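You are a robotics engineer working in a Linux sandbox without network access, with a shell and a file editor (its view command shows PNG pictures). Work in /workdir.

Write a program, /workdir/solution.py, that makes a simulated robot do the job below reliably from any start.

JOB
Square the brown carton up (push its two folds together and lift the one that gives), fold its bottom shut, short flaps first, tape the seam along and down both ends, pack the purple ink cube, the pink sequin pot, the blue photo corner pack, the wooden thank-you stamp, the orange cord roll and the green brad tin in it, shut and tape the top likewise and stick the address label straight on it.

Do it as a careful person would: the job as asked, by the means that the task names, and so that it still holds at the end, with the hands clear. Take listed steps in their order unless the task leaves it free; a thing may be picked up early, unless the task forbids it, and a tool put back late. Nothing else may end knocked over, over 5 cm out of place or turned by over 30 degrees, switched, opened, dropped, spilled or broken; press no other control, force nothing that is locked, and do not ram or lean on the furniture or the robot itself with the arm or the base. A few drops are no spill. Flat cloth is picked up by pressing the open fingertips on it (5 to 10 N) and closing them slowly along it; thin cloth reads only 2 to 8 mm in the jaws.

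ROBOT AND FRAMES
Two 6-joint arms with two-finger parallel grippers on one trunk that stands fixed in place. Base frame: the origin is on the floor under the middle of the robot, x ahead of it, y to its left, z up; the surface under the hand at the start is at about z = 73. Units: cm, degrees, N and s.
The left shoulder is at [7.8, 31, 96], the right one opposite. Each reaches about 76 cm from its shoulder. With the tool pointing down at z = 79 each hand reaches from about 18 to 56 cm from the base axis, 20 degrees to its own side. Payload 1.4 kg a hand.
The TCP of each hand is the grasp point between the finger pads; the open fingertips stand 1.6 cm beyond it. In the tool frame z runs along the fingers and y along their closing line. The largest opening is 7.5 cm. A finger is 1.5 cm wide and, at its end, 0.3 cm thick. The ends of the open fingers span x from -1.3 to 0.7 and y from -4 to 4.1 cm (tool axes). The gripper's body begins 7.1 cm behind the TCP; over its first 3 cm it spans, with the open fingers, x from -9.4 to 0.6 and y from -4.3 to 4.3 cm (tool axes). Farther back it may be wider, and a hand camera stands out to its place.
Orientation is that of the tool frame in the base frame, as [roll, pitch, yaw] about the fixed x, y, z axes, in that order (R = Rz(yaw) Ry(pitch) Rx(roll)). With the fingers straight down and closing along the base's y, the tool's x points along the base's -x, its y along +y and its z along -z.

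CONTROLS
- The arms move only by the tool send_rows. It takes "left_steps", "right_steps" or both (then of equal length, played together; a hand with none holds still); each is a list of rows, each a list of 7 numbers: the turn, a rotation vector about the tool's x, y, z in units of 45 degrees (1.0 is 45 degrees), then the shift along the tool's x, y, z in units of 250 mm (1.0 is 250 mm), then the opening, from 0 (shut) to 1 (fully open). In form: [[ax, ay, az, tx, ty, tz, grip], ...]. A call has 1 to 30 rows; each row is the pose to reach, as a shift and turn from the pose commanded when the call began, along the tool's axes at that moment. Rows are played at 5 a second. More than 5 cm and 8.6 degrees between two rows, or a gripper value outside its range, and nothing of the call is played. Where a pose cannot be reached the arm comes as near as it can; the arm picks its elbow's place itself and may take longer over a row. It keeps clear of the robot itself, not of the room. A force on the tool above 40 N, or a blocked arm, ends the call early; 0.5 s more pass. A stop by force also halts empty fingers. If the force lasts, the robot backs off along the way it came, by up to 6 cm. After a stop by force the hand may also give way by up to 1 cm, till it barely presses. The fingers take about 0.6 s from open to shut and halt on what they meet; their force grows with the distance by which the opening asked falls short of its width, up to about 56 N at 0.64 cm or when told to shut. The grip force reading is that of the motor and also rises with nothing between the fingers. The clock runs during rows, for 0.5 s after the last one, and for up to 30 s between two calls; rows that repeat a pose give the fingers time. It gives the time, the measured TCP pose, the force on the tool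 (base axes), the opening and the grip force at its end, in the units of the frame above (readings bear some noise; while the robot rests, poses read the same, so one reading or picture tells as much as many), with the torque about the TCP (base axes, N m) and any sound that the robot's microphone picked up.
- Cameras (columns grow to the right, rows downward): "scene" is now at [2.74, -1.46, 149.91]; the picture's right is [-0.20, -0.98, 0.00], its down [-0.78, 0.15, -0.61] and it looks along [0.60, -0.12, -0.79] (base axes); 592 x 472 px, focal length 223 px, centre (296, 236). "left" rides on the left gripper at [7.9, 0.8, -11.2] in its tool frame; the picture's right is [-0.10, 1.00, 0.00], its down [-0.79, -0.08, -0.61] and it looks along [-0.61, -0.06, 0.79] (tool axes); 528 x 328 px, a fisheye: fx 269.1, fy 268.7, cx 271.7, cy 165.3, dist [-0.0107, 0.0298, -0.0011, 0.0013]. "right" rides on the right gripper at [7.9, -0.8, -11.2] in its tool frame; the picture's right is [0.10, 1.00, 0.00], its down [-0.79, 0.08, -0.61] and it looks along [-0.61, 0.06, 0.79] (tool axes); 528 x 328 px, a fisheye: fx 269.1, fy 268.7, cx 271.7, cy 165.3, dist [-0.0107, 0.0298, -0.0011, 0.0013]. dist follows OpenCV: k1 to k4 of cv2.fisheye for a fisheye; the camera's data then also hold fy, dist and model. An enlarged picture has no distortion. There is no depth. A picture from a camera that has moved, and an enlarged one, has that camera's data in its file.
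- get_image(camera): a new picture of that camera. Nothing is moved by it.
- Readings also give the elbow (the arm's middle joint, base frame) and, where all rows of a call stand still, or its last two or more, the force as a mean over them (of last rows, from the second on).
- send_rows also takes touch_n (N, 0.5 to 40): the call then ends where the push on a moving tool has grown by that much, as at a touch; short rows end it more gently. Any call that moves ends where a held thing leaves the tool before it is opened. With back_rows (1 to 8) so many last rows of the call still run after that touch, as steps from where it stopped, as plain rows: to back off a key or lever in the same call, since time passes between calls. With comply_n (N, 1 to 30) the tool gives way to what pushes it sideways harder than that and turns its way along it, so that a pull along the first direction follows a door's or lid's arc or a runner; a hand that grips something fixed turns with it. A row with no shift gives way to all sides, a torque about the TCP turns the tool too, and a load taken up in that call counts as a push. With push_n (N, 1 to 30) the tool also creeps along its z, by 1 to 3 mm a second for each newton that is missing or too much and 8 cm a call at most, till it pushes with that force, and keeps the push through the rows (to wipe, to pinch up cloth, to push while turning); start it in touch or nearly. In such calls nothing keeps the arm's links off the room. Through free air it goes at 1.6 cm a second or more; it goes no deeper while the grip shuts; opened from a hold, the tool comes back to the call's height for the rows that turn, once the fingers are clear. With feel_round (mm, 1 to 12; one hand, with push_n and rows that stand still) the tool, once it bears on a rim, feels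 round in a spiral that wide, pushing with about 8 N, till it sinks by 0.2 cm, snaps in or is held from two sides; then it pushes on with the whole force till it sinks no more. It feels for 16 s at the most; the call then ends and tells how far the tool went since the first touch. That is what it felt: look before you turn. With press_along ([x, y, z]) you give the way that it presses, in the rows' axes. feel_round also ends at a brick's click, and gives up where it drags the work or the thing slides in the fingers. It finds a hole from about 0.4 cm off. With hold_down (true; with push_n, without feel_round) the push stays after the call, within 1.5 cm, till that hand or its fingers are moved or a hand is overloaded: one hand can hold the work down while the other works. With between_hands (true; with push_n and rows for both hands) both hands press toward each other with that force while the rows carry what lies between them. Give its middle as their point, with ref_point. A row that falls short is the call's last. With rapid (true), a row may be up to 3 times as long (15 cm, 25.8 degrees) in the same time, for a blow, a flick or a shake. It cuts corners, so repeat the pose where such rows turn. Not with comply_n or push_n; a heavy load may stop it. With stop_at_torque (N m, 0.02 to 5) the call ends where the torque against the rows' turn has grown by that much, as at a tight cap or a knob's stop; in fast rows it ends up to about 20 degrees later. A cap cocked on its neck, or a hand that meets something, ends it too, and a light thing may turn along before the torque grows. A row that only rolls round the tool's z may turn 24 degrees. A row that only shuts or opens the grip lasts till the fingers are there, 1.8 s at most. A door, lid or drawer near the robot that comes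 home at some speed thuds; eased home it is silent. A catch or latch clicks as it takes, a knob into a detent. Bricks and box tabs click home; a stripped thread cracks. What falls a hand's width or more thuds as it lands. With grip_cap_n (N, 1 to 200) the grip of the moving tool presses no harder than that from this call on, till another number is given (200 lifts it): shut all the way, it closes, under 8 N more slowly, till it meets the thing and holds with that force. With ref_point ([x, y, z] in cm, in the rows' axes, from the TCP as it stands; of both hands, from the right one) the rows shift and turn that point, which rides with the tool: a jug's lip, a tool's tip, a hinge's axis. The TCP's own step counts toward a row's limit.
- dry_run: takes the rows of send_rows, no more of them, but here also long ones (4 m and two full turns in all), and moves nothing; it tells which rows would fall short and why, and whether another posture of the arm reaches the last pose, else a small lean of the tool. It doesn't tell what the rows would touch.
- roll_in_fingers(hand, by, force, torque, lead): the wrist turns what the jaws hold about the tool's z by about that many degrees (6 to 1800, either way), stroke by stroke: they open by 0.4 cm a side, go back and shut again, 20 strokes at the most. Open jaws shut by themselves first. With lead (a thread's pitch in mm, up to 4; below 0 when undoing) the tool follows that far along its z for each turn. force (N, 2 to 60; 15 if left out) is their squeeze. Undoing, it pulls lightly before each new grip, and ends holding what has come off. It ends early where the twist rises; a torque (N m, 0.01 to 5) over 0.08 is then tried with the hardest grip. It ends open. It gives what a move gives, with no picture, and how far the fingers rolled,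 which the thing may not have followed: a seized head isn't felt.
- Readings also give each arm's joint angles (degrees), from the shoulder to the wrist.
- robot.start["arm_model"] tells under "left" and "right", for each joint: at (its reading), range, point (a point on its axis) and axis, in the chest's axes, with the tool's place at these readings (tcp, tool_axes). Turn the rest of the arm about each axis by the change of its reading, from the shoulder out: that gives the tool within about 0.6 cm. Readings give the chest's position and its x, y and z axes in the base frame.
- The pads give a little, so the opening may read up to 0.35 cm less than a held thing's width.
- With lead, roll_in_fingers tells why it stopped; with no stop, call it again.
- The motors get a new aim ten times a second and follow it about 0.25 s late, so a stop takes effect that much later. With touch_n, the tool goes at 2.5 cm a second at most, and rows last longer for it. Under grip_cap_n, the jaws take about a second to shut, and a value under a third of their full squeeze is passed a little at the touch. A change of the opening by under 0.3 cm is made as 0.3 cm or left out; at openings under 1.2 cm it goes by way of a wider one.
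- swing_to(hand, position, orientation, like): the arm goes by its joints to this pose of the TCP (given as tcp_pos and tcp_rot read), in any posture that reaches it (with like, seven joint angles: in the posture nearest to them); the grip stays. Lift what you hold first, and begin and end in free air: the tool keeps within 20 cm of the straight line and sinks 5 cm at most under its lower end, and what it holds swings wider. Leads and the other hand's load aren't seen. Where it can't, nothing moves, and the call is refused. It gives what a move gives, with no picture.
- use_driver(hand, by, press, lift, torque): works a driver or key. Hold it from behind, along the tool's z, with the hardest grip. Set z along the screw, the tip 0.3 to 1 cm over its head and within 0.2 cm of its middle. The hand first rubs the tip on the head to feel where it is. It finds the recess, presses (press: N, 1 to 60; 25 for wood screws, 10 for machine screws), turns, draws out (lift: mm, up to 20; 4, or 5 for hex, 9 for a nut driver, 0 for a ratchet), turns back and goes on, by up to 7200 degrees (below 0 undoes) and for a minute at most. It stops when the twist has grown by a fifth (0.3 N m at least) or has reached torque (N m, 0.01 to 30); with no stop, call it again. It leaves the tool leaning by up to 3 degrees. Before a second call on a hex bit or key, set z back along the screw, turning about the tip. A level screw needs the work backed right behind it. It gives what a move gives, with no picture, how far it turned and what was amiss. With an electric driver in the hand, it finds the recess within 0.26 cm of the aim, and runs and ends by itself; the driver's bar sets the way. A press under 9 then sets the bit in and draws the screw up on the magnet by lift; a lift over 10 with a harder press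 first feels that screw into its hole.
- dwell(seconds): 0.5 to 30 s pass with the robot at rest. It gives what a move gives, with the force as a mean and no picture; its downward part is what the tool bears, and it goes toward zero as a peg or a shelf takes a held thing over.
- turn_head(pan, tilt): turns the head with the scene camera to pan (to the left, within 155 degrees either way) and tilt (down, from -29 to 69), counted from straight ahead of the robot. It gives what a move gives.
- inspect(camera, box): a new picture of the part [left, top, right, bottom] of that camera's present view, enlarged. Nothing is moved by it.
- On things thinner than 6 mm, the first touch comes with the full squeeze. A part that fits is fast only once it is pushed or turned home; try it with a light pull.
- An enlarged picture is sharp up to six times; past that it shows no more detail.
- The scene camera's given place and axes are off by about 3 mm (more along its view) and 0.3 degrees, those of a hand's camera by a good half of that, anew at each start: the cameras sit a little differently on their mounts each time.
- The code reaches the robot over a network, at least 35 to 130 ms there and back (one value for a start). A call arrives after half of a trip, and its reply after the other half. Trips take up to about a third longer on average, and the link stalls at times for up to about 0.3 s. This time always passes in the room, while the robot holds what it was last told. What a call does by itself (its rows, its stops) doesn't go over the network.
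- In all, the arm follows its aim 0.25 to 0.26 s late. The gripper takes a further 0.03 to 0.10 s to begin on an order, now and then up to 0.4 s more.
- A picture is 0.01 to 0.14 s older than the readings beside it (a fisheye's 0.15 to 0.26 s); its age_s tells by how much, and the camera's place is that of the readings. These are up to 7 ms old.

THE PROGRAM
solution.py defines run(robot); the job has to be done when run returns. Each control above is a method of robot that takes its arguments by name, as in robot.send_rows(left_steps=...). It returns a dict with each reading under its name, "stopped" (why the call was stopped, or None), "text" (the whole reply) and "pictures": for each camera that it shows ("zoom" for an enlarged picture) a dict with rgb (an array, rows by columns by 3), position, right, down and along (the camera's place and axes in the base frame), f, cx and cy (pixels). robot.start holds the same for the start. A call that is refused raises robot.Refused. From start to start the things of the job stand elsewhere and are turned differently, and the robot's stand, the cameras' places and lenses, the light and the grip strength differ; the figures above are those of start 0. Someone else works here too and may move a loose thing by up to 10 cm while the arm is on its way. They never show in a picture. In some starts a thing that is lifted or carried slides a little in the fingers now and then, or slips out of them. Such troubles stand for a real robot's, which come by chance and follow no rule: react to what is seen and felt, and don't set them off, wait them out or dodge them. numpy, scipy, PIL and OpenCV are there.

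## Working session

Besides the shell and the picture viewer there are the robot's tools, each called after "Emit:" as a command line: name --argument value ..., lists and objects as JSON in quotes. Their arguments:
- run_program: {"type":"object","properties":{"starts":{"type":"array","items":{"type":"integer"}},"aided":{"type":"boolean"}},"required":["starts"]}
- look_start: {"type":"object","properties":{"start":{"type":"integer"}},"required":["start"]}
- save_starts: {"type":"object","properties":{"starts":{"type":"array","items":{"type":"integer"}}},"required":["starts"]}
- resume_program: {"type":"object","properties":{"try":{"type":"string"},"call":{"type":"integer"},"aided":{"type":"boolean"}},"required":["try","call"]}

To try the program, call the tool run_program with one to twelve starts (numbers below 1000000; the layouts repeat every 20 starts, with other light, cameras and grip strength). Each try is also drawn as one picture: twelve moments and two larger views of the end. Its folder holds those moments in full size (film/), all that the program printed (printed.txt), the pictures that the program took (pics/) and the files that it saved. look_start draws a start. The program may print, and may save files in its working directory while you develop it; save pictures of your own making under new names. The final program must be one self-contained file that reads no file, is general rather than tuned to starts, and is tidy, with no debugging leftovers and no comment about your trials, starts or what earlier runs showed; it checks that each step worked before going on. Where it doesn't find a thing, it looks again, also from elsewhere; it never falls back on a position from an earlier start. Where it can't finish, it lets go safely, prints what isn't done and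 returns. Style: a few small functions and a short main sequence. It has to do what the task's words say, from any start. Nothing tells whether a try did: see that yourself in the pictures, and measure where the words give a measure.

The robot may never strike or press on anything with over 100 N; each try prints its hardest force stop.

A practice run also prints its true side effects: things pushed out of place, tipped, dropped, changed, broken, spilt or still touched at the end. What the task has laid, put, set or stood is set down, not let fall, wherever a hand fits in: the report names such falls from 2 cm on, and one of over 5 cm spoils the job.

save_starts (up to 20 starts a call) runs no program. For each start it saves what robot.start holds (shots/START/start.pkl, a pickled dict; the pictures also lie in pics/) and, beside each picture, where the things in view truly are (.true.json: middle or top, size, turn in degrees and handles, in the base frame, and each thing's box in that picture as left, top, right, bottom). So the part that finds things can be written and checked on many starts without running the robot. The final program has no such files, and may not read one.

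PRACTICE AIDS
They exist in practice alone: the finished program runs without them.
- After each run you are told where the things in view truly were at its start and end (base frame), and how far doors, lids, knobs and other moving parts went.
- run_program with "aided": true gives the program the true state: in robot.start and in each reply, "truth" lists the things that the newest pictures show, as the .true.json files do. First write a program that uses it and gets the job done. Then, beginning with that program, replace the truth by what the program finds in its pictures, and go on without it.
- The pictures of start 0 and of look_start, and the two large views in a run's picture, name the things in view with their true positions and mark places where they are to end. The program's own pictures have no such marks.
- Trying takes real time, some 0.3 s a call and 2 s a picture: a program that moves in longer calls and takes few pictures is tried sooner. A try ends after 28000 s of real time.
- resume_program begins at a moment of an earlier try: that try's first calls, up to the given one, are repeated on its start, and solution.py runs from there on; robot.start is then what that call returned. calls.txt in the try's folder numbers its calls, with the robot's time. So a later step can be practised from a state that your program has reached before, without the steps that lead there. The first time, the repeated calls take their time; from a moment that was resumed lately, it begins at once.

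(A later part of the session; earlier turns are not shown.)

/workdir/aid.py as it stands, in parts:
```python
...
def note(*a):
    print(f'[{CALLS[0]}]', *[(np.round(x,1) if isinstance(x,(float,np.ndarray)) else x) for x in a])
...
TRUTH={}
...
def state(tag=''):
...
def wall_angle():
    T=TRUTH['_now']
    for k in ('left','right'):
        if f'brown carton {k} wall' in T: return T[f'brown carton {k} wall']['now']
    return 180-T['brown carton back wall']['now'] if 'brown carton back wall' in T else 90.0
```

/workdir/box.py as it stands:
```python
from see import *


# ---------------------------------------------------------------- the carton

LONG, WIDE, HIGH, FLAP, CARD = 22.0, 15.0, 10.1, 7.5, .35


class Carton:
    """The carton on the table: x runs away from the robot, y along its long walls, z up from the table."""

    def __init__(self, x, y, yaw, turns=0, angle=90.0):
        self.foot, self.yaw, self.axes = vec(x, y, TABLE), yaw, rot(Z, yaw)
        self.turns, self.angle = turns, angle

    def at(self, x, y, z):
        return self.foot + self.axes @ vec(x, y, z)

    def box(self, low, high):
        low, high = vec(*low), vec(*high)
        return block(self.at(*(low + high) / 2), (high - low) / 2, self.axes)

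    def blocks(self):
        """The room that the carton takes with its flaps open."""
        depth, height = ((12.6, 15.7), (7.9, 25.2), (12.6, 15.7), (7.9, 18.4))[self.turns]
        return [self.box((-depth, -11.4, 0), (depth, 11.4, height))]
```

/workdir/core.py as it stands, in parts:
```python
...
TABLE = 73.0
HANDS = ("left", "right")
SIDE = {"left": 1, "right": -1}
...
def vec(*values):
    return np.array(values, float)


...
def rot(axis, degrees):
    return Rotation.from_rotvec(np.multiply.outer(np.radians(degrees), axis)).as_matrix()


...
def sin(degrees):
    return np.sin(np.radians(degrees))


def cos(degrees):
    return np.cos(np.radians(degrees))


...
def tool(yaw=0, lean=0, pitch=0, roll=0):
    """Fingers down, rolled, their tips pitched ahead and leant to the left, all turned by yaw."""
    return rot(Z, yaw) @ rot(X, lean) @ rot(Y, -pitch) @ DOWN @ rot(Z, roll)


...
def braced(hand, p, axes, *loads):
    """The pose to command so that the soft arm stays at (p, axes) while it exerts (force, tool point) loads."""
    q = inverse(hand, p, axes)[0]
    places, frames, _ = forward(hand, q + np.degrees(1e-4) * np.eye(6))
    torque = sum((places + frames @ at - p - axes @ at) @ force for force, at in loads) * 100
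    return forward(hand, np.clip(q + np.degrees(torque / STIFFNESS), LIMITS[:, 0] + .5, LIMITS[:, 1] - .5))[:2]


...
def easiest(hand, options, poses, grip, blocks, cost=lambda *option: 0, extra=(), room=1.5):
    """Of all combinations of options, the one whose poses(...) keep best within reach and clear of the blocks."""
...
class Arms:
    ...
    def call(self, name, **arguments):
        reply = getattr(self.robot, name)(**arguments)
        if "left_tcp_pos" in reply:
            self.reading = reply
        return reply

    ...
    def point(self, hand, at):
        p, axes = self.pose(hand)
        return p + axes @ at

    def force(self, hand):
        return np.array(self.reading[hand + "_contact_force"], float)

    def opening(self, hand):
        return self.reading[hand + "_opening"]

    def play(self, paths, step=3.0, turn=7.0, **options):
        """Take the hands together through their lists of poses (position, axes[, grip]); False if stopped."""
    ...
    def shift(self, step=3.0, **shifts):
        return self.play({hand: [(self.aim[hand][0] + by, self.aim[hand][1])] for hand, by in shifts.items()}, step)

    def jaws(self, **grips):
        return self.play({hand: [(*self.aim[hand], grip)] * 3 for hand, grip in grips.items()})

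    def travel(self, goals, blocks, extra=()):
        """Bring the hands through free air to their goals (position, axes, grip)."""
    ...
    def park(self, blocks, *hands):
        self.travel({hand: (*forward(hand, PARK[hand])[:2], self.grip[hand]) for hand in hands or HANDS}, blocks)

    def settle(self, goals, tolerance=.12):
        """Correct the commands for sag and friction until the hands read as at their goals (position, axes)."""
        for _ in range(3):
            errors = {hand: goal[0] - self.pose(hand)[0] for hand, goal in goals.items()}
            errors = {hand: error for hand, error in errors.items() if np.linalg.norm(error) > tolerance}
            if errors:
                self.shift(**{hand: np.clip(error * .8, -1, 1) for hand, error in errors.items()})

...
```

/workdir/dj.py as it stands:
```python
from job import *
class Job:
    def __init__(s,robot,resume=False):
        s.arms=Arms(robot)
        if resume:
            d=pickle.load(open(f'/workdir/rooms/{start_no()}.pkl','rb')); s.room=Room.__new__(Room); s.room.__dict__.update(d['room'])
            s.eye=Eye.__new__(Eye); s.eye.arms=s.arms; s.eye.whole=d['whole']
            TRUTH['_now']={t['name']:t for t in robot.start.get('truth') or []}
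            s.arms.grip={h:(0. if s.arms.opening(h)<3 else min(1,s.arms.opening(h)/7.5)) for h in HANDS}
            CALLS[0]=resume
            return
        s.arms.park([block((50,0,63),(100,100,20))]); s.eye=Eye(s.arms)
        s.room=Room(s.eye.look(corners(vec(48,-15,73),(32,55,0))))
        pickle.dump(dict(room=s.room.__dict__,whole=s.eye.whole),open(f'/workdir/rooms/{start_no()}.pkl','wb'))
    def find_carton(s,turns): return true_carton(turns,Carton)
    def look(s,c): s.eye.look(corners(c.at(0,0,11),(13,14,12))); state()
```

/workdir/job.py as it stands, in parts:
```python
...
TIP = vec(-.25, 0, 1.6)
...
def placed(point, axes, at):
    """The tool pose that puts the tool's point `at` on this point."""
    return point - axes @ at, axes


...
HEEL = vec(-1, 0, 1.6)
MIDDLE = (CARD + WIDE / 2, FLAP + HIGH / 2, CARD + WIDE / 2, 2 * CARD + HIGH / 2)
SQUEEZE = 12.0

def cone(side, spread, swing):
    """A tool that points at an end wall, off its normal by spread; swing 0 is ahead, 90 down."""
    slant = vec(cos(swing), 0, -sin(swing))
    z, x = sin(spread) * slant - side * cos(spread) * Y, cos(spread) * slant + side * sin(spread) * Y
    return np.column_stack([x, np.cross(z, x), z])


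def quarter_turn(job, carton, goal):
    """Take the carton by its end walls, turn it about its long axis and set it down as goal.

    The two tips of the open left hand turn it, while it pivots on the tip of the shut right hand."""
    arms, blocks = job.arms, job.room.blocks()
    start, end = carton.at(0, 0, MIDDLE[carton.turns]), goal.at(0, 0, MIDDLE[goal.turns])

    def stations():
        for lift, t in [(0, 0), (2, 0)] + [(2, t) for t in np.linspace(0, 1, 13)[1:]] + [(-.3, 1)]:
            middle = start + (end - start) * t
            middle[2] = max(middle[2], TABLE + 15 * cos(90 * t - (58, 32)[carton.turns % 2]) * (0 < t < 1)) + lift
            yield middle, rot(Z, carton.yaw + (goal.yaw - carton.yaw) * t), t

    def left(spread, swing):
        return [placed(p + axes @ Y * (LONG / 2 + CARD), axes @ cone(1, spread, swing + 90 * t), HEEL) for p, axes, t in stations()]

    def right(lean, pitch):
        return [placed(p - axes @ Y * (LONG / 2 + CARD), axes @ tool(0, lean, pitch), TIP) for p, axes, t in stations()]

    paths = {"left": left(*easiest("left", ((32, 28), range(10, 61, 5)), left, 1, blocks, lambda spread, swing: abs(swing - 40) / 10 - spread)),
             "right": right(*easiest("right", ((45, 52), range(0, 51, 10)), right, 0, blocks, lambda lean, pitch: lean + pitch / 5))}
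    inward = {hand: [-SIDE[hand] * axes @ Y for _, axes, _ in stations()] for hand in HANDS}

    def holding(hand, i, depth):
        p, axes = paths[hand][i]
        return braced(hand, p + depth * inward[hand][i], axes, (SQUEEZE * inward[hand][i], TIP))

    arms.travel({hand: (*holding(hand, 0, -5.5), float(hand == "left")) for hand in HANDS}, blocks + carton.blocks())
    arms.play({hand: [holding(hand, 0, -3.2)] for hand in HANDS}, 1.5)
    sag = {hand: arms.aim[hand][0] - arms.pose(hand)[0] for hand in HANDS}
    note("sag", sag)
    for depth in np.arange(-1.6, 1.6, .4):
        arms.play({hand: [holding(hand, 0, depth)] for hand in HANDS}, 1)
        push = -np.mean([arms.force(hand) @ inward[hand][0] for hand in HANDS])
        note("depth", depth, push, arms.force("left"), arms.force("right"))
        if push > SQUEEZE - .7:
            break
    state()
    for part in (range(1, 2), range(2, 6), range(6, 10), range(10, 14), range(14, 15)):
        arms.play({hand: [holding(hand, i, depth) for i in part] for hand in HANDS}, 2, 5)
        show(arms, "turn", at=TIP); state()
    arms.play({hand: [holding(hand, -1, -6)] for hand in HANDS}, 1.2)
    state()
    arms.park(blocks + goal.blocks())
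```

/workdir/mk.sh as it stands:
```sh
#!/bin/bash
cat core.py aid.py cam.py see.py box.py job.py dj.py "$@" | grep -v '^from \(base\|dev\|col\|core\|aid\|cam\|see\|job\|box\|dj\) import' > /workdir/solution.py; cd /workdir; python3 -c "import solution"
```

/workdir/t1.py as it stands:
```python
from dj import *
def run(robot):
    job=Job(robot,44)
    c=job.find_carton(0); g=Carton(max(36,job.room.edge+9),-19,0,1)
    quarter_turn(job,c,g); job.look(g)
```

Emit:
resume_program --try "035_start1" --call 44 --aided true

```text
start 1: the program ran to its end; ended at 162 s after 74 calls; force stops 12, the hardest at 53 N; side effects: swap carton right is still touched; picture: runs/041_start1/film.png
truly, at the start (base frame, cm): brown carton middle [41.7, -12.7, 73.2], turned -106.0 degrees; purple ink cube middle [35.2, 30.9, 74.6], turned -102.0 degrees; brown carton inside top [37.4, -11.5, 80.8], turned -106.0 degrees; pink sequin pot middle [34.1, 23.4, 74.8], turned -97.0 degrees; blue photo corner pack middle [33.0, 15.9, 74.7], turned -101.0 degrees; wooden thank-you stamp middle [42.7, 29.8, 74.7], turned -96.0 degrees; orange cord roll middle [41.6, 22.3, 74.9], turned -100.0 degrees; green brad tin middle [40.5, 14.8, 74.5], turned -95.0 degrees; address label middle [55.6, 11.2, 80.5], turned -80.0 degrees; brown carton left bottom flap middle [34.5, -7.0, 73.8], turned to 0.0 degrees (shut 90.0, open 0.0); brown carton front bottom flap middle [33.2, -10.2, 73.2], turned to 0.0 degrees (shut 90.0, open 0.0); brown carton left wall middle [42.7, -9.3, 73.8], turned to 2.0 degrees (shut 90.0, open 0.0); brown carton back bottom flap middle [29.0, -24.6, 74.1], turned to 0.0 degrees (shut 90.0, open 0.0); supplies tray middle [37.9, 22.8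, 73.5], turned -98.0 degrees; brown carton back wall middle [37.5, -27.1, 74.1], turned to 178.0 degrees (shut 90.0, open 0.0); brown carton left top flap middle [50.8, -11.7, 73.8], turned to 0.0 degrees (shut 90.0, open 0.0)
truly, at the end (base frame, cm): brown carton middle [38.2, -26.5, 73.2], turned -101.0 degrees; purple ink cube middle [35.2, 30.9, 74.6], turned -102.0 degrees; brown carton inside top [33.9, -25.7, 80.8], turned -101.0 degrees; pink sequin pot middle [34.1, 23.4, 74.8], turned -97.0 degrees; blue photo corner pack middle [33.0, 15.9, 74.7], turned -101.0 degrees; wooden thank-you stamp middle [42.7, 29.8, 74.7], turned -96.0 degrees; orange cord roll middle [41.6, 22.3, 74.9], turned -100.0 degrees; green brad tin middle [40.5, 14.8, 74.5], turned -95.0 degrees; address label middle [55.9, 12.0, 80.5], turned -84.0 degrees; brown carton right wall middle [36.3, -36.7, 80.9], turned to 95.5 degrees (shut 90.0, open 0.0); brown carton left wall middle [40.4, -14.8, 80.8], turned to 95.5 degrees (shut 90.0, open 0.0); brown carton right bottom flap middle [28.0, -35.2, 80.8], turned to 0.0 degrees (shut 90.0, open 0.0); brown carton right top flap middle [44.7, -38.3, 80.8], turned to 0.0 degrees (shut 90.0, open 0.0); brown carton left bottom flap middle [32.1, -13.3, 80.8], turned to 0.9 degrees (shut 90.0, open 0.0); brown carton left top flap middle [48.8, -16.4, 80.8], turned to 1.1 degrees (shut 90.0, open 0.0); brown carton back wall middle [38.5, -25.0, 88.5], turned to 84.5 degrees (shut 90.0, open 0.0)
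truly, parts that move: brown carton left bottom flap turns from 90 (shut) to 0 (open) degrees: 0 at the start, 0 to 6.4 on the way, 0.9 at the end; brown carton front bottom flap turns from 90 (shut) to 0 (open) degrees: 0 at the start, 0 to 0.1 on the way, 0.1 at the end; brown carton left wall turns from 90 (shut) to 0 (open) degrees: 2 at the start, 2 to 135 on the way, 95.5 at the end; brown carton back bottom flap turns from 90 (shut) to 0 (open) degrees: 0 at the start, -0.7 to 0 on the way, -0.6 at the end; brown carton back wall turns from 90 (shut) to 0 (open) degrees: 178 at the start, 45 to 178 on the way, 84.5 at the end; brown carton left top flap turns from 90 (shut) to 0 (open) degrees: 0 at the start, 0 to 1.4 on the way, 1.1 at the end; window handle turns from 0 (shut) to 90 (open) degrees: 0 at the start, 0 to 0 on the way, 0 at the end; brown carton right bottom flap turns from 90 (shut) to 0 (open) degrees: 0 at the start, 0 to 0 on the way, 0 at the end
he tool passed its limit at 49 N (the readings are from after the stop); the commanded pose is now the measured one
[72] REACH left 0 11 [45.  -3.6 83.1] [ 22.  65. 100. -91.   7.  -9.]
[73] STOPPED stopped in row 5 (left hand): the force on the tool passed its limit at 44 N (the readings are from after the stop); the commanded pose is now the measured one
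[73] REACH left 0 10 [45.  -4.2 83.1] [ 23.  66. 100. -91.   8. -10.]
[74] STOPPED stopped in row 5 (left hand): the force on the tool passed its limit at 49 N (the readings are from after the stop); the commanded pose is now the measured one
[74] REACH left 0 10 [44.9 -4.8 83.1] [ 24.  66.  99. -90.   8. -10.]
[75] STOPPED stopped in row 6 (left hand): the force on the tool passed its limit at 44 N (the readings are from after the stop); the commanded pose is now the measured one
[75] REACH left 0 10 [44.8 -5.6 82.8] [ 24.  67.  98. -91.   9. -13.]
[76] STOPPED stopped in row 5 (left hand): the force on the tool passed its limit at 45 N (the readings are from after the stop); the commanded pose is now the measured one
[76] REACH left 0 10 [44.8 -6.  82.8] [ 25.  67.  98. -91.   9. -16.]
[77] STOPPED stopped in row 6 (left hand): the force on the tool passed its limit at 49 N (the readings are from after the stop); the commanded pose is now the measured one
[77] REACH left 0 9 [44.6 -6.4 82.6] [ 25.  68.  98. -91.  10. -18.]
[78] STOPPED stopped in row 7 (left hand): the force on the tool passed its limit at 46 N (the readings are from after the stop); the commanded pose is now the measured one
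[79] cone-12 1.2 1.9 rose [-0.2  0.9] [-4.4 14.7 22.2] [-0.7 -2.5 -0.5] [('left', 0.1), ('right', 0.0)] 96.3
[79] REACH left 0 12 [44.4 -7.2 82.3] [ 27.  69.  97. -93.  12. -15.]
[80] STOPPED stopped in row 7 (left hand): the force on the tool passed its limit at 46 N (the readings are from after the stop); the commanded pose is now the measured one
[80] REACH left 3 10 [45.1 -5.6 79.9] [ 24.  73.  93. -91.  11.  -1.]
[81] STOPPED stopped in row 7 (left hand): the force on the tool passed its limit at 51 N (the readings are from after the stop); the commanded pose is now the measured one
[91] cone32 shut 0.4 12.5 rose [2.5 2.7] [ 0.7  4.1 -1.1] [-1.2 -2.8  0.3] [('left', 5.0), ('right', -0.3)] 119.3
[101] lean45 -0.4 10.8 rose [1.6 2.2] [ 1.9  7.3 -2.6] [-1.5 -7.2 -0.4] [('left', 1.3), ('right', 2.1)] 90.5
[115] lean65 1.2 3.1 rose [2.4 2.4] [ 2.7  0.9 -2.3] [ 0.2 -0.6  0.4] [('left', 5.5), ('right', -0.7)] 131.7
```

```bash
cd /workdir; grep -v 'REACH\|STOPPED' runs/041_start1/printed.txt; grep -c STOPPED runs/041_start1/printed.txt; head -12 runs/041_start1/printed.txt | cut -c1-150
```

```text
[44] TIGHT way left -1.0 23
[44] TIGHT way right 0.1 23
[54] cone12 0.0 13.3 rose [0.7 2. ] [ 2.2  5.5 -1.1] [-0.3 -8.2 -0.5] [('right', 2.0), ('left', 0.6)] 84.4
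[65] cone0 0.0 11.4 rose [1.8 2. ] [ 1.2  7.4 -2. ] [-1.  -8.3 -1.4] [('left', 1.6), ('right', 1.9)] 89.2
[79] cone-12 1.2 1.9 rose [-0.2  0.9] [-4.4 14.7 22.2] [-0.7 -2.5 -0.5] [('left', 0.1), ('right', 0.0)] 96.3
[91] cone32 shut 0.4 12.5 rose [2.5 2.7] [ 0.7  4.1 -1.1] [-1.2 -2.8  0.3] [('left', 5.0), ('right', -0.3)] 119.3
[101] lean45 -0.4 10.8 rose [1.6 2.2] [ 1.9  7.3 -2.6] [-1.5 -7.2 -0.4] [('left', 1.3), ('right', 2.1)] 90.5
[115] lean65 1.2 3.1 rose [2.4 2.4] [ 2.7  0.9 -2.3] [ 0.2 -0.6  0.4] [('left', 5.5), ('right', -0.7)] 131.7
12
[44] TIGHT way left -1.0 23
[44] TIGHT way right 0.1 23
[54] cone12 0.0 13.3 rose [0.7 2. ] [ 2.2  5.5 -1.1] [-0.3 -8.2 -0.5] [('right', 2.0), ('left', 0.6)] 84.4
[65] cone0 0.0 11.4 rose [1.8 2. ] [ 1.2  7.4 -2. ] [-1.  -8.3 -1.4] [('left', 1.6), ('right', 1.9)] 89.2
[69] STOPPED stopped in row 7 (left hand): the force on the tool passed its limit at 53 N (the readings are from after the stop); the commanded pose i
[69] REACH left 0 6 [44.3 -2.3 82.7] [ 21.  64. 105. -91.   7. -15.]
[70] STOPPED stopped in row 3 (left hand): the force on the tool passed its limit at 47 N (the readings are from after the stop); the commanded pose i
[70] REACH left 0 11 [44.8 -2.6 83. ] [ 21.  64. 103. -91.   7. -12.]
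[71] STOPPED stopped in row 5 (left hand): the force on the tool passed its limit at 46 N (the readings are from after the stop); the commanded pose i
[71] REACH left 0 11 [44.9 -3.1 83.1] [ 22.  65. 102. -91.   7. -10.]
[72] STOPPED stopped in row 5 (left hand): the force on the tool passed its limit at 49 N (the readings are from after the stop); the commanded pose i
[72] REACH left 0 11 [45.  -3.6 83.1] [ 22.  65. 100. -91.   7.  -9.]
```

```bash
cd /workdir; cat > t2.py <<'E'
from dj import *
def run(robot):
    job=Job(robot,44); arms=job.arms; blocks=job.room.blocks()
    tests=[(5,45,0),(10,35,0),(14,55,0),(18,45,20),(22,38,30),(26,45,0)]
    for k,(sp,ln,pt) in enumerate(tests):
        c=job.find_carton(0); inw=-c.axes@Y
        L=placed(c.at(0,11.35,10.5),c.axes@cone(1,sp,45),HEEL); R=placed(c.at(0,-11.35,10.5),c.axes@tool(0,ln,pt),TIP)
        def hold(d,z=0,F=10): return {'left':[(*braced('left',L[0]+d*inw+z*Z,L[1],(F*inw,TIP)),1)],'right':[(*braced('right',R[0]-d*inw+z*Z,R[1],(-F*inw,TIP)),0)]}
        if k==0: arms.travel({h:p[0] for h,p in hold(-5).items()},blocks+c.blocks())
        if not arms.play(hold(-5)): return
        arms.play(hold(-2.8))
        for d in np.arange(-1.2,1.6,.4):
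            arms.play(hold(d),1); push=(arms.force('right')-arms.force('left'))@inw/2
            if push>9.5: break
        z0=np.array([arms.point(h,TIP)[2] for h in HANDS])
        for z in (-1.5,-2.5,1):
            if not arms.play(hold(d,z),.7): return
            arms.call('get_image',camera='scene')
            note(sp,ln,pt,z,'rose',np.array([arms.point(h,TIP)[2] for h in HANDS])-z0,(arms.force('left')@c.axes).round(),(arms.force('right')@c.axes).round(),[(k.split()[2][0],round(t['centre'][2]-80.9,1)) for k,t in TRUTH['_now'].items() if k.endswith('t wall')],wall_angle())
        arms.play(hold(d,-2.5),.7); arms.play(hold(-5,-2.5)); arms.call('get_image',camera='scene')
E
./mk.sh t2.py
```

```text
(no output)
```

Emit:
resume_program --try "035_start1" --call 44 --aided true

```text
start 1: the program ran to its end; ended at 165 s after 91 calls; force stops 0; side effects: swap label is still touched; picture: runs/042_start1/film.png
truly, at the start (base frame, cm): brown carton middle [41.7, -12.7, 73.2], turned -106.0 degrees; purple ink cube middle [35.2, 30.9, 74.6], turned -102.0 degrees; brown carton inside top [37.4, -11.5, 80.8], turned -106.0 degrees; pink sequin pot middle [34.1, 23.4, 74.8], turned -97.0 degrees; blue photo corner pack middle [33.0, 15.9, 74.7], turned -101.0 degrees; wooden thank-you stamp middle [42.7, 29.8, 74.7], turned -96.0 degrees; orange cord roll middle [41.6, 22.3, 74.9], turned -100.0 degrees; green brad tin middle [40.5, 14.8, 74.5], turned -95.0 degrees; address label middle [55.6, 11.2, 80.5], turned -80.0 degrees; brown carton left bottom flap middle [34.5, -7.0, 73.8], turned to 0.0 degrees (shut 90.0, open 0.0); brown carton front bottom flap middle [33.2, -10.2, 73.2], turned to 0.0 degrees (shut 90.0,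 open 0.0); brown carton left wall middle [42.7, -9.3, 73.8], turned to 2.0 degrees (shut 90.0, open 0.0); brown carton back bottom flap middle [29.0, -24.6, 74.1], turned to 0.0 degrees (shut 90.0, open 0.0); supplies tray middle [37.9, 22.8, 73.5], turned -98.0 degrees; brown carton back wall middle [37.5, -27.1, 74.1], turned to 178.0 degrees (shut 90.0, open 0.0); brown carton left top flap middle [50.8, -11.7, 73.8], turned to 0.0 degrees (shut 90.0, open 0.0)
truly, at the end (base frame, cm): brown carton middle [41.6, -17.0, 73.2], turned -99.0 degrees; purple ink cube middle [35.2, 30.9, 74.6], turned -102.0 degrees; pink sequin pot middle [34.1, 23.4, 74.8], turned -97.0 degrees; blue photo corner pack middle [33.0, 15.9, 74.7], turned -101.0 degrees; wooden thank-you stamp middle [42.7, 29.8, 74.7], turned -96.0 degrees; orange cord roll middle [41.6, 22.3, 74.9], turned -100.0 degrees; green brad tin middle [40.5, 14.8, 74.5], turned -95.0 degrees; address label middle [55.6, 11.1, 80.6], turned -80.0 degrees; brown carton left wall middle [43.4, -6.2, 80.9], turned to 88.1 degrees (shut 90.0, open 0.0); brown carton right wall middle [39.7, -28.3, 80.9], turned to 88.1 degrees (shut 90.0, open 0.0); brown carton left bottom flap middle [35.0, -4.9, 80.9], turned to 1.1 degrees (shut 90.0, open 0.0); brown carton right bottom flap middle [31.4, -26.9, 80.8], turned to -0.0 degrees (shut 90.0, open 0.0); brown carton right top flap middle [48.1, -29.7, 80.8], turned to -0.0 degrees (shut 90.0, open 0.0); brown carton left top flap middle [51.7, -7.6, 80.9], turned to 0.1 degrees (shut 90.0, open 0.0); brown carton back wall middle [41.5, -17.5, 88.5], turned to 91.9 degrees (shut 90.0, open 0.0); brown carton back bottom flap middle [32.7, -16.1, 88.5], turned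 to 0.0 degrees (shut 90.0, open 0.0)
truly, parts that move: brown carton left bottom flap turns from 90 (shut) to 0 (open) degrees: 0 at the start, 0 to 1.2 on the way, 1.1 at the end; brown carton front bottom flap turns from 90 (shut) to 0 (open) degrees: 0 at the start, 0 to 0.1 on the way, 0.1 at the end; brown carton left wall turns from 90 (shut) to 0 (open) degrees: 2 at the start, 2 to 93.9 on the way, 88.1 at the end; brown carton back bottom flap turns from 90 (shut) to 0 (open) degrees: 0 at the start, 0 to 0 on the way, 0 at the end; brown carton back wall turns from 90 (shut) to 0 (open) degrees: 178 at the start, 86.1 to 178 on the way, 91.9 at the end; brown carton left top flap turns from 90 (shut) to 0 (open) degrees: 0 at the start, 0 to 0.1 on the way, 0.1 at the end; window handle turns from 0 (shut) to 90 (open) degrees: 0 at the start, 0 to 0 on the way, 0 at the end; brown carton right bottom flap turns from 90 (shut) to 0 (open) degrees: 0 at the start, 0 to 0 on the way, -0 at the end
[44] TIGHT way left 0.1 23
[44] TIGHT way right 0.1 23
[54] 5 45 0 -1.5 rose [-0.3 -1.7] [-3. 13. 15.] [-0. -9.  3.] [('r', 0.0), ('l', 0.0)] 91.1
[56] 5 45 0 -2.5 rose [-0.7 -2.8] [-5. 12. 16.] [ 1. -9.  4.] [('r', 0.0), ('l', 0.0)] 90.0
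[58] 5 45 0 1 rose [-1.6  0.4] [ 1.  4. -2.] [ 1. -7. -0.] [('r', 3.1), ('l', 0.0)] 77.6
[69] 10 35 0 -1.5 rose [-0.5 -1.5] [-0. 12.  8.] [ 0. -9.  3.] [('l', 0.0), ('r', 0.0)] 89.7
[71] 10 35 0 -2.5 rose [-1.4 -2.6] [-1. 12.  7.] [-1. -9.  3.] [('l', 0.0), ('r', 0.0)] 90.3
[73] 10 35 0 1 rose [0.3 0.6] [ 0.  5. -2.] [ 0. -6. -0.] [('l', 1.4), ('r', 3.0)] 84.4
[84] 14 55 0 -1.5 rose [-0.6 -1.5] [-1. 11.  6.] [-0. -9.  2.] [('l', 0.0), ('r', 0.0)] 89.8
[86] 14 55 0 -2.5 rose [-1.4 -2.5] [-1. 10.  7.] [-1. -8.  1.] [('l', 0.0), ('r', 0.0)] 89.9
[88] 14 55 0 1 rose [0.1 0.6] [ 2.  5. -2.] [-0. -6. -1.] [('l', 1.4), ('r', 3.0)] 83.6
[99] 18 45 20 -1.5 rose [-0.7 -1.6] [-1. 11.  6.] [ -0. -11.   5.] [('l', -0.1), ('r', 0.0)] 92.5
[101] 18 45 20 -2.5 rose [-1.6 -2.6] [-1. 10.  5.] [ -0. -10.   4.] [('l', -0.1), ('r', 0.0)] 92.9
[103] 18 45 20 1 rose [-0.1  0.6] [ 2.  5. -3.] [-0. -6. -1.] [('l', 1.3), ('r', 2.9)] 86.8
[114] 22 38 30 -1.5 rose [-0.7 -1.4] [-2. 13.  7.] [ -0. -10.   2.] [('l', 0.0), ('r', 0.0)] 90.7
[116] 22 38 30 -2.5 rose [-1.6 -2.4] [-1. 12.  7.] [  1. -10.   3.] [('l', 0.0), ('r', 0.0)] 90.8
[118] 22 38 30 1 rose [0.1 0.5] [ 2.  7. -3.] [ 1. -7. -2.] [('l', 1.4), ('r', 2.6)] 87.3
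[128] 26 45 0 -1.5 rose [-0.9 -1.5] [-0.  8.  4.] [ 1. -7.  2.] [('l', 0.0), ('r', 0.0)] 89.9
[130] 26 45 0 -2.5 rose [-1.5 -2.5] [-11.   9.  13.] [-1. -6.  1.] [('l', 0.0), ('r', 0.0)] 90.2
[132] 26 45 0 1 rose [0.7 0.9] [ 2.  3. -1.] [-0. -3.  0.] [('r', 3.2), ('l', 0.0)] 79.5
```

```bash
cd /workdir; python3 - <<'E'
s=open('job.py').read()
i=s.index('def quarter_turn')
s=s[:i]+'''def quarter_turn(job, carton, goal):
    """Take the carton by its end walls, turn it about its long axis and set it down as goal.

    The two tips of the open left hand turn it, while it pivots on the tip of the shut right hand."""
    arms, blocks = job.arms, job.room.blocks()
    start, end = carton.at(0, 0, MIDDLE[carton.turns]), goal.at(0, 0, MIDDLE[goal.turns])
    spot, grip = ((vec(0, 0, 2.8), 1), (vec(-2.8, 0, 0), 1), (vec(-1.8, 0, 2.8), .7))[carton.turns]
    stations = []
    for lift, t in [(0, 0), (1.5, 0)] + [(1.5, t) for t in np.linspace(0, 1, 13)[1:]] + [(-.3, 1)]:
        middle, axes = start + (end - start) * t, rot(Z, carton.yaw + (goal.yaw - carton.yaw) * t)
        middle[2] = TABLE + lift + MIDDLE[carton.turns] * cos(90 * t) + MIDDLE[goal.turns] * sin(90 * t)
        stations.append((middle + axes @ rot(Y, 90 * t) @ spot, axes, t))

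    def left(spread, swing):
        return [placed(p + axes @ Y * (LONG / 2 + CARD), axes @ cone(spread, swing + 90 * t), HEEL) for p, axes, t in stations]

    def right(lean, pitch):
        return [placed(p - axes @ Y * (LONG / 2 + CARD), axes @ tool(0, lean, pitch), TIP) for p, axes, _ in stations]

    paths = {"left": left(*easiest("left", ((14, 17, 20), range(30, 61, 5)), left, grip, blocks,
                                   lambda spread, swing: abs(swing - 45) / 10 + spread)),
             "right": right(*easiest("right", ((48,), range(0, 51, 10)), right, 0, blocks, lambda lean, pitch: abs(pitch - 15) / 5))}

    def inward(hand, i):
        return -SIDE[hand] * stations[i][1] @ Y

    def holding(depth, *steps):
        return {hand: [braced(hand, paths[hand][i][0] + depth * inward(hand, i), paths[hand][i][1], (SQUEEZE * inward(hand, i), TIP))
                       for i in steps] for hand in HANDS}

    def push(i):
        return -np.mean([arms.force(hand) @ inward(hand, i) for hand in HANDS])

    arms.travel({hand: (*path[0], grip * (hand == "left")) for hand, path in holding(-6, 0).items()}, blocks + carton.blocks())
    for depth in (-3, *np.arange(-1.2, 1.7, .4)):
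        arms.play(holding(depth, 0), 1.2)
        if push(0) > SQUEEZE - .7:
            break
    note("depth", depth, push(0)); state()
    for steps in ((1,), (2, 3), (4, 5, 6), (7, 8, 9), (10, 11, 12, 13), (14,)):
        arms.play(holding(depth, *steps), 2, 5)
        note(depth, push(steps[-1]), arms.force("left"), arms.force("right")); state()
        depth += np.clip((SQUEEZE - push(steps[-1])) / 8, -.3, .5)
    arms.play(holding(-6, -1), 1.2)
    state()
    arms.park(blocks + goal.blocks())
'''
s=s.replace('''def cone(side, spread, swing):
    """A tool that points at an end wall, off its normal by spread; swing 0 is ahead, 90 down."""
    slant = vec(cos(swing), 0, -sin(swing))
    z, x = sin(spread) * slant - side * cos(spread) * Y, cos(spread) * slant + side * sin(spread) * Y
''','''def cone(spread, swing):
    """A tool that points to the right, but for a spread toward ahead (swing 0) or down (swing 90)."""
    slant = vec(cos(swing), 0, -sin(swing))
    z, x = sin(spread) * slant - cos(spread) * Y, cos(spread) * slant + sin(spread) * Y
''')
open('job.py','w').write(s)
E
./mk.sh t1.py
```

```text
(no output)
```

Emit:
resume_program --try "035_start1" --call 44 --aided true

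```text
start 1: the program ran to its end; ended at 107 s after 15 calls; force stops 0; side effects: none; picture: runs/043_start1/film.png
truly, at the start (base frame, cm): brown carton middle [41.7, -12.7, 73.2], turned -106.0 degrees; purple ink cube middle [35.2, 30.9, 74.6], turned -102.0 degrees; brown carton inside top [37.4, -11.5, 80.8], turned -106.0 degrees; pink sequin pot middle [34.1, 23.4, 74.8], turned -97.0 degrees; blue photo corner pack middle [33.0, 15.9, 74.7], turned -101.0 degrees; wooden thank-you stamp middle [42.7, 29.8, 74.7], turned -96.0 degrees; orange cord roll middle [41.6, 22.3, 74.9], turned -100.0 degrees; green brad tin middle [40.5, 14.8, 74.5], turned -95.0 degrees; address label middle [55.6, 11.2, 80.5], turned -80.0 degrees; brown carton left bottom flap middle [34.5, -7.0, 73.8], turned to 0.0 degrees (shut 90.0, open 0.0); brown carton front bottom flap middle [33.2, -10.2, 73.2], turned to 0.0 degrees (shut 90.0, open 0.0); brown carton left wall middle [42.7, -9.3, 73.8], turned to 2.0 degrees (shut 90.0, open 0.0); brown carton back bottom flap middle [29.0, -24.6, 74.1], turned to 0.0 degrees (shut 90.0, open 0.0); supplies tray middle [37.9, 22.8, 73.5], turned -98.0 degrees; brown carton back wall middle [37.5, -27.1, 74.1], turned to 178.0 degrees (shut 90.0, open 0.0); brown carton left top flap middle [50.8, -11.7, 73.8], turned to 0.0 degrees (shut 90.0, open 0.0)
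truly, at the end (base frame, cm): brown carton middle [37.2, -22.6, 73.2], turned -104.0 degrees; purple ink cube middle [35.2, 30.9, 74.6], turned -102.0 degrees; brown carton inside top [32.9, -21.5, 80.8], turned -104.0 degrees; pink sequin pot middle [34.1, 23.4, 74.8], turned -97.0 degrees; blue photo corner pack middle [33.0, 15.9, 74.7], turned -101.0 degrees; wooden thank-you stamp middle [42.7, 29.8, 74.7], turned -96.0 degrees; orange cord roll middle [41.6, 22.3, 74.9], turned -100.0 degrees; green brad tin middle [40.5, 14.8, 74.5], turned -95.0 degrees; address label middle [55.6, 11.2, 80.5], turned -80.0 degrees; window handle middle [39.4, 52.9, 110.7], turned to 0.0 degrees (shut 0.0, open 90.0); brown carton right bottom flap middle [25.8, -33.2, 80.6], turned to -0.0 degrees (shut 90.0, open 0.0); brown carton back bottom flap middle [27.7, -24.1, 88.1], turned to 0.1 degrees (shut 90.0, open 0.0); brown carton right wall middle [34.0, -35.3, 80.6], turned to 75.3 degrees (shut 90.0, open 0.0); supplies tray middle [37.9, 22.8, 73.5], turned -98.0 degrees; brown carton back wall middle [36.3, -26.3, 88.1], turned to 104.7 degrees (shut 90.0, open 0.0); brown carton right top flap middle [42.3, -37.3, 80.6], turned to -0.0 degrees (shut 90.0, open 0.0)
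truly, parts that move: brown carton left bottom flap turns from 90 (shut) to 0 (open) degrees: 0 at the start, 0 to 1.2 on the way, 1.1 at the end; brown carton front bottom flap turns from 90 (shut) to 0 (open) degrees: 0 at the start, 0 to 0 on the way, 0 at the end; brown carton left wall turns from 90 (shut) to 0 (open) degrees: 2 at the start, 2 to 119.5 on the way, 81.6 at the end; brown carton back bottom flap turns from 90 (shut) to 0 (open) degrees: 0 at the start, 0 to 0.1 on the way, 0.1 at the end; brown carton back wall turns from 90 (shut) to 0 (open) degrees: 178 at the start, 60.5 to 178 on the way, 104.7 at the end; brown carton left top flap turns from 90 (shut) to 0 (open) degrees: 0 at the start, 0 to 0 on the way, -0 at the end; window handle turns from 0 (shut) to 90 (open) degrees: 0 at the start, 0 to 0 on the way, 0 at the end; brown carton right bottom flap turns from 90 (shut) to 0 (open) degrees: 0 at the start, 0 to 0 on the way, -0 at the end
[44] easiest left (17, 60) margin 13.0 gap 1.6
[44] easiest right (48, 10) margin 25.0 gap 7.7
[44] TIGHT way left 0.1 23
[50] depth 0.0 13.3
[50]  C[39.5, -20.1, 73.2] yaw-104 tilt0 w 94.3
[51] 0.0 8.6 [ 3.5  8.  -2.5] [-1.5 -8.5 -0.6]
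[51]  C[39.3, -20.3, 73.9] yaw-104 tilt2 w 94.2
[52] 0.4 1.5 [ 0.5  1.3 -2.2] [-1.2 -1.5 -0.3]
[52]  C[38.4, -20.8, 77.4] yaw-103 tilt20 w 119.5
[53] 0.9 -0.2 [-0.1 -0.2  0.8] [-1.2  0.3  0.5]
[53]  C[37.2, -22.6, 73.2] yaw-104 tilt0 w 92.6
[54] 1.4 0.4 [-0.8  0.9  0.2] [-0.4  0.  -0.7]
[54]  C[37.2, -22.6, 73.2] yaw-104 tilt0 w 92.6
[55] 1.9 0.4 [1.6 0.6 1.3] [ 0.7 -0.3  3.3]
[55]  C[37.2, -22.6, 73.2] yaw-104 tilt0 w 93.1
[56] 2.4 3.2 [0.1 3.8 5.8] [ 2.3 -2.5 10. ]
[56]  C[37.2, -22.6, 73.2] yaw-104 tilt0 w 97.7
[57]  C[37.2, -22.6, 73.3] yaw-104 tilt1 w 81.6
[59]  C[37.2, -22.6, 73.2] yaw-104 tilt0 w 75.3
```

```bash
cd /workdir
python3 - <<'E'
s=open('job.py').read()
i=s.index('def quarter_turn')
s=s[:i]+'''def stand_up(job, carton, goal):
    """Pinch the upper flap of the carton's open end, lift it, and roll the carton onto its other end as goal."""
    arms, blocks = job.arms, job.room.blocks()
    height, depth = 1.5 * CARD + WIDE, MIDDLE[goal.turns] + HIGH / 2
    first = carton.at(-HIGH / 2, 0, height)
    rolling = [goal.at(*(rot(Y, tilt) @ vec(-depth, 0, height) - (WIDE / 2 + CARD) * X)) for tilt in (65, 72, 78, 84, 90)]
    top = TABLE + np.hypot(depth, height) + 1.3
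    hinges = [first]
    for t, rise in ((.15, .4), (.3, .75), (.5, 1), (.75, 1), (1, .9)):
        hinges.append((first + (rolling[0] - first) * t) * (1, 1, 0) + Z * (first[2] + (top - first[2]) * rise))
    hinges += rolling
    yaws = np.interp(range(11), (0, 5), (carton.yaw, goal.yaw))

    def poses(spread, swing, y):
        swings = np.interp(range(11), (0, 2, 5, 6, 10), (swing, swing + 5, 76, 76, 66))
        path = [placed(hinge + rot(Z, yaw) @ (rot(Y, angle) @ vec(-4.3, y, 0)), rot(Z, yaw) @ cone(spread, angle), TIP)
                for hinge, yaw, angle in zip(hinges, yaws, swings)]
        edge, slant = carton.at(-HIGH / 2 - FLAP, y, height + .7), carton.axes @ rot(Y, swing) @ X
        return [placed(edge + deep * slant, path[0][1], TIP) for deep in (-3, 3.2)] + path

    path = poses(*easiest("left", ((40, 50, 60, 70), (20, 28, 36), (0, 2.5, 5)), poses, .8, blocks,
                          lambda spread, swing, y: abs(spread - 50) / 5 + swing / 2 + y))
    arms.travel({"left": (*path[0], .8)}, blocks + carton.blocks())
    arms.settle({"left": path[0]}, .3)
    sag = arms.aim["left"][0] - path[0][0]
    path = [(p + sag, axes) for p, axes in path]
    arms.play({"left": path[1:2]}, 1.5)
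    job.look(carton)
    arms.play({"left": [(*path[1], .4), (*path[2], .1), (*path[2], 0), (*path[2], 0)]}, 1)
    note(arms.opening("left")); state()
    for part in (path[3:5], path[5:8], path[8:9], path[9:]):
        arms.play({"left": part}, 1.5, 4)
        note(arms.force("left")); state()
    arms.jaws(left=.8)
    arms.shift(left=goal.axes @ rot(Y, 72) @ X * -6)
    state()
    arms.park(blocks + goal.blocks(), "left")


'''+s[i:]
open('job.py','w').write(s)
E
sed -i 's/quarter_turn(job,c,g)/stand_up(job,c,g)/' t1.py; ./mk.sh t1.py
```

```text
(no output)
```

Emit:
resume_program --try "035_start1" --call 44 --aided true

```text
start 1: the program ran to its end; ended at 111 s after 14 calls; force stops 0; side effects: none; picture: runs/044_start1/film.png
truly, at the start (base frame, cm): brown carton middle [41.7, -12.7, 73.2], turned -106.0 degrees; purple ink cube middle [35.2, 30.9, 74.6], turned -102.0 degrees; brown carton inside top [37.4, -11.5, 80.8], turned -106.0 degrees; pink sequin pot middle [34.1, 23.4, 74.8], turned -97.0 degrees; blue photo corner pack middle [33.0, 15.9, 74.7], turned -101.0 degrees; wooden thank-you stamp middle [42.7, 29.8, 74.7], turned -96.0 degrees; orange cord roll middle [41.6, 22.3, 74.9], turned -100.0 degrees; green brad tin middle [40.5, 14.8, 74.5], turned -95.0 degrees; address label middle [55.6, 11.2, 80.5], turned -80.0 degrees; brown carton left bottom flap middle [34.5, -7.0, 73.8], turned to 0.0 degrees (shut 90.0, open 0.0); brown carton front bottom flap middle [33.2, -10.2, 73.2], turned to 0.0 degrees (shut 90.0, open 0.0); brown carton left wall middle [42.7, -9.3, 73.8], turned to 2.0 degrees (shut 90.0, open 0.0); brown carton back bottom flap middle [29.0, -24.6, 74.1], turned to 0.0 degrees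 (shut 90.0, open 0.0); supplies tray middle [37.9, 22.8, 73.5], turned -98.0 degrees; brown carton back wall middle [37.5, -27.1, 74.1], turned to 178.0 degrees (shut 90.0, open 0.0); brown carton left top flap middle [50.8, -11.7, 73.8], turned to 0.0 degrees (shut 90.0, open 0.0)
truly, at the end (base frame, cm): brown carton middle [26.2, -18.1, 85.6], turned -87.0 degrees; purple ink cube middle [35.2, 30.9, 74.6], turned -102.0 degrees; brown carton inside top [33.8, -17.7, 90.1], turned -87.0 degrees; pink sequin pot middle [34.1, 23.4, 74.8], turned -97.0 degrees; blue photo corner pack middle [33.0, 15.9, 74.7], turned -101.0 degrees; wooden thank-you stamp middle [42.7, 29.8, 74.7], turned -96.0 degrees; orange cord roll middle [41.6, 22.3, 74.9], turned -100.0 degrees; green brad tin middle [40.5, 14.8, 74.5], turned -95.0 degrees; address label middle [55.6, 11.2, 80.5], turned -80.0 degrees; brown carton right bottom flap middle [34.5, -29.5, 94.1], turned to 0.0 degrees (shut 90.0, open 0.0); window handle middle [39.4, 52.9, 110.7], turned to 0.0 degrees (shut 0.0, open 90.0); brown carton right wall middle [34.5, -29.5, 85.6], turned to 84.5 degrees (shut 90.0, open 0.0); brown carton front bottom flap middle [26.3, -18.1, 94.5], turned to 1.1 degrees (shut 90.0, open 0.0); supplies tray middle [37.9, 22.8, 73.5], turned -98.0 degrees; brown carton right top flap middle [34.5, -29.5, 77.2], turned to 0.0 degrees (shut 90.0, open 0.0); brown carton back bottom flap middle [41.2, -18.7, 94.5], turned to 4.5 degrees (shut 90.0, open 0.0)
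truly, parts that move: brown carton left bottom flap turns from 90 (shut) to 0 (open) degrees: 0 at the start, 0 to 1.2 on the way, 1.2 at the end; brown carton front bottom flap turns from 90 (shut) to 0 (open) degrees: 0 at the start, 0 to 1.2 on the way, 1.1 at the end; brown carton left wall turns from 90 (shut) to 0 (open) degrees: 2 at the start, 2 to 92.6 on the way, 84.5 at the end; brown carton back bottom flap turns from 90 (shut) to 0 (open) degrees: 0 at the start, -19.7 to 22.1 on the way, 4.5 at the end; brown carton back wall turns from 90 (shut) to 0 (open) degrees: 178 at the start, 87.4 to 178 on the way, 95.5 at the end; brown carton left top flap turns from 90 (shut) to 0 (open) degrees: 0 at the start, 0 to 0 on the way, 0 at the end; window handle turns from 0 (shut) to 90 (open) degrees: 0 at the start, 0 to 0 on the way, 0 at the end; brown carton right bottom flap turns from 90 (shut) to 0 (open) degrees: 0 at the start, 0 to 0 on the way, 0 at the end
[44] easiest left (40, 36, 2.5) margin 39.0 gap 1.6
[49]  C[39.7, -19.7, 73.2] yaw-100 tilt0 w 92.3
[50] STOPPED stopped in row 5 (left hand): the held thing left the tool; the commanded pose is now the measured one
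[50] 0.8
[50]  C[39.4, -19.7, 73.7] yaw-99 tilt5 bbf=-20 w 91.8
[51] [ 0.3  0.2 -1.1]
[51]  C[32.8, -18.5, 78.5] yaw-95 tilt27 bbf=-14 w 90.9
[52] [-1.   2.  -2.3]
[52]  C[22.7, -18.3, 85.1] yaw-89 tilt66 bbf=-10 w 90.9
[53] [ 0.  -0.2  1.7]
[53]  C[22.8, -18.0, 84.7] yaw-89 tilt67 bbf=-9 w 87.5
[54] [-2.4  3.4  5.2]
[54]  C[28.0, -17.8, 85.6] yaw-89 tilt90 bbf=22 w 85.3
[56]  C[26.2, -18.1, 85.6] yaw-87 tilt90 bbf=4 w 84.5
[58]  C[26.2, -18.1, 85.6] yaw-87 tilt90 bbf=4 w 84.5
```

```bash
cd /workdir; python3 - <<'E'
s=open('job.py').read()
s=s.replace('''    arms.jaws(left=.8)
    arms.shift(left=goal.axes @ rot(Y, 72) @ X * -6)
''','''    p, axes = path[-1]
    arms.play({"left": [(p + goal.axes @ vec(.7, 0, .3), axes, .5), (p + goal.axes @ vec(1.8, 0, 1), axes, .9),
                        (p + goal.axes @ vec(2, 0, 1.5), axes, .9), (p + goal.axes @ vec(1, 0, 6), axes, .9)]}, 1.5)
''')
s+='''

# ---------------------------------------------------------------- shutting an end

def on_flap(hinge, outward, angle, radius):
    """A point on the outer face of a flap that is folded by this angle."""
    return hinge + (CARD * cos(angle) - radius * sin(angle)) * outward + (radius * cos(angle) + CARD * sin(angle)) * Z


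def fold_short_flaps(job, carton):
    """Fold both short flaps in as far as they go and hold them there, so that they spring back to level."""
    arms, blocks = job.arms, job.room.blocks()
    rim = carton.rim
    long_flaps = [carton.box((s * 7.7 - .2, -11, 0), (s * 7.7 + .2, 11, rim + FLAP)) for s in (1, -1)]

    def arc(hand, x, pitch, twist, angles=(-18, 90, 135)):
        outward = SIDE[hand] * carton.axes @ Y
        axes = tool(carton.yaw + twist, -30 * SIDE[hand], pitch, 90 * SIDE[hand])
        return [placed(on_flap(carton.at(x, SIDE[hand] * LONG / 2, rim), outward, angle, 5.2), axes, TIP) for angle in angles]

    ways = {hand: easiest(hand, ((0, 1, 2), (0, 6, 12, 18, 24), (0, -10, 10)), lambda *way: arc(hand, *way), 0, blocks + long_flaps,
                          lambda x, pitch, twist: x + pitch / 3 + abs(twist) / 3, room=1) for hand in HANDS}
    starts = {hand: arc(hand, *ways[hand])[0] for hand in HANDS}
    arms.travel({hand: (p + SIDE[hand] * carton.axes @ Y * 2, axes, 0) for hand, (p, axes) in starts.items()}, blocks + carton.blocks())
    for angles in (range(-18, 31, 12), range(42, 91, 12), range(100, 121, 10)):
        arms.play({hand: arc(hand, *ways[hand], angles) for hand in HANDS}, 1.5)
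        note(angles[-1], arms.force("left"), arms.force("right")); state()
    moving = list(HANDS)
    for angle in range(125, 156, 5):
        arms.play({hand: arc(hand, *ways[hand], [angle]) for hand in moving})
        note(angle, arms.force("left"), arms.force("right")); state()
        moving = [hand for hand in moving if arms.force(hand) @ carton.axes @ vec(0, -.7 * SIDE[hand], .7) < 7]
        if not moving:
            break
    arms.call("dwell", seconds=20)
    arms.play({hand: arc(hand, *ways[hand], range(120, 29, -15)) for hand in HANDS}, 2)
    arms.shift(left=5 * Z, right=5 * Z)
    state()
'''
open('job.py','w').write(s)
s=open('box.py').read()
s=s.replace('''        self.turns, self.angle = turns, angle
''','''        self.turns, self.angle = turns, angle
        self.rim = HIGH + (FLAP if turns == 1 else 2 * CARD)
''')
open('box.py','w').write(s)
E
python3 -c "
from job import *
for s in (1,-1): print(tool(0,-30*s,0,90*s).round(2))"
cat > t1.py <<'E'
from dj import *
def run(robot):
    job=Job(robot,44)
    c=job.find_carton(0); g=Carton(max(36,job.room.edge+9),-19,0,1)
    stand_up(job,c,g); job.look(g)
    c=job.find_carton(1); fold_short_flaps(job,c); job.arms.park(job.room.blocks()+c.blocks()); job.look(c)
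E
./mk.sh t1.py
```

```text
[[-0.    1.    0.  ]
 [ 0.87  0.   -0.5 ]
 [-0.5  -0.   -0.87]]
[[-0.   -1.    0.  ]
 [-0.87  0.    0.5 ]
 [-0.5   0.   -0.87]]
```

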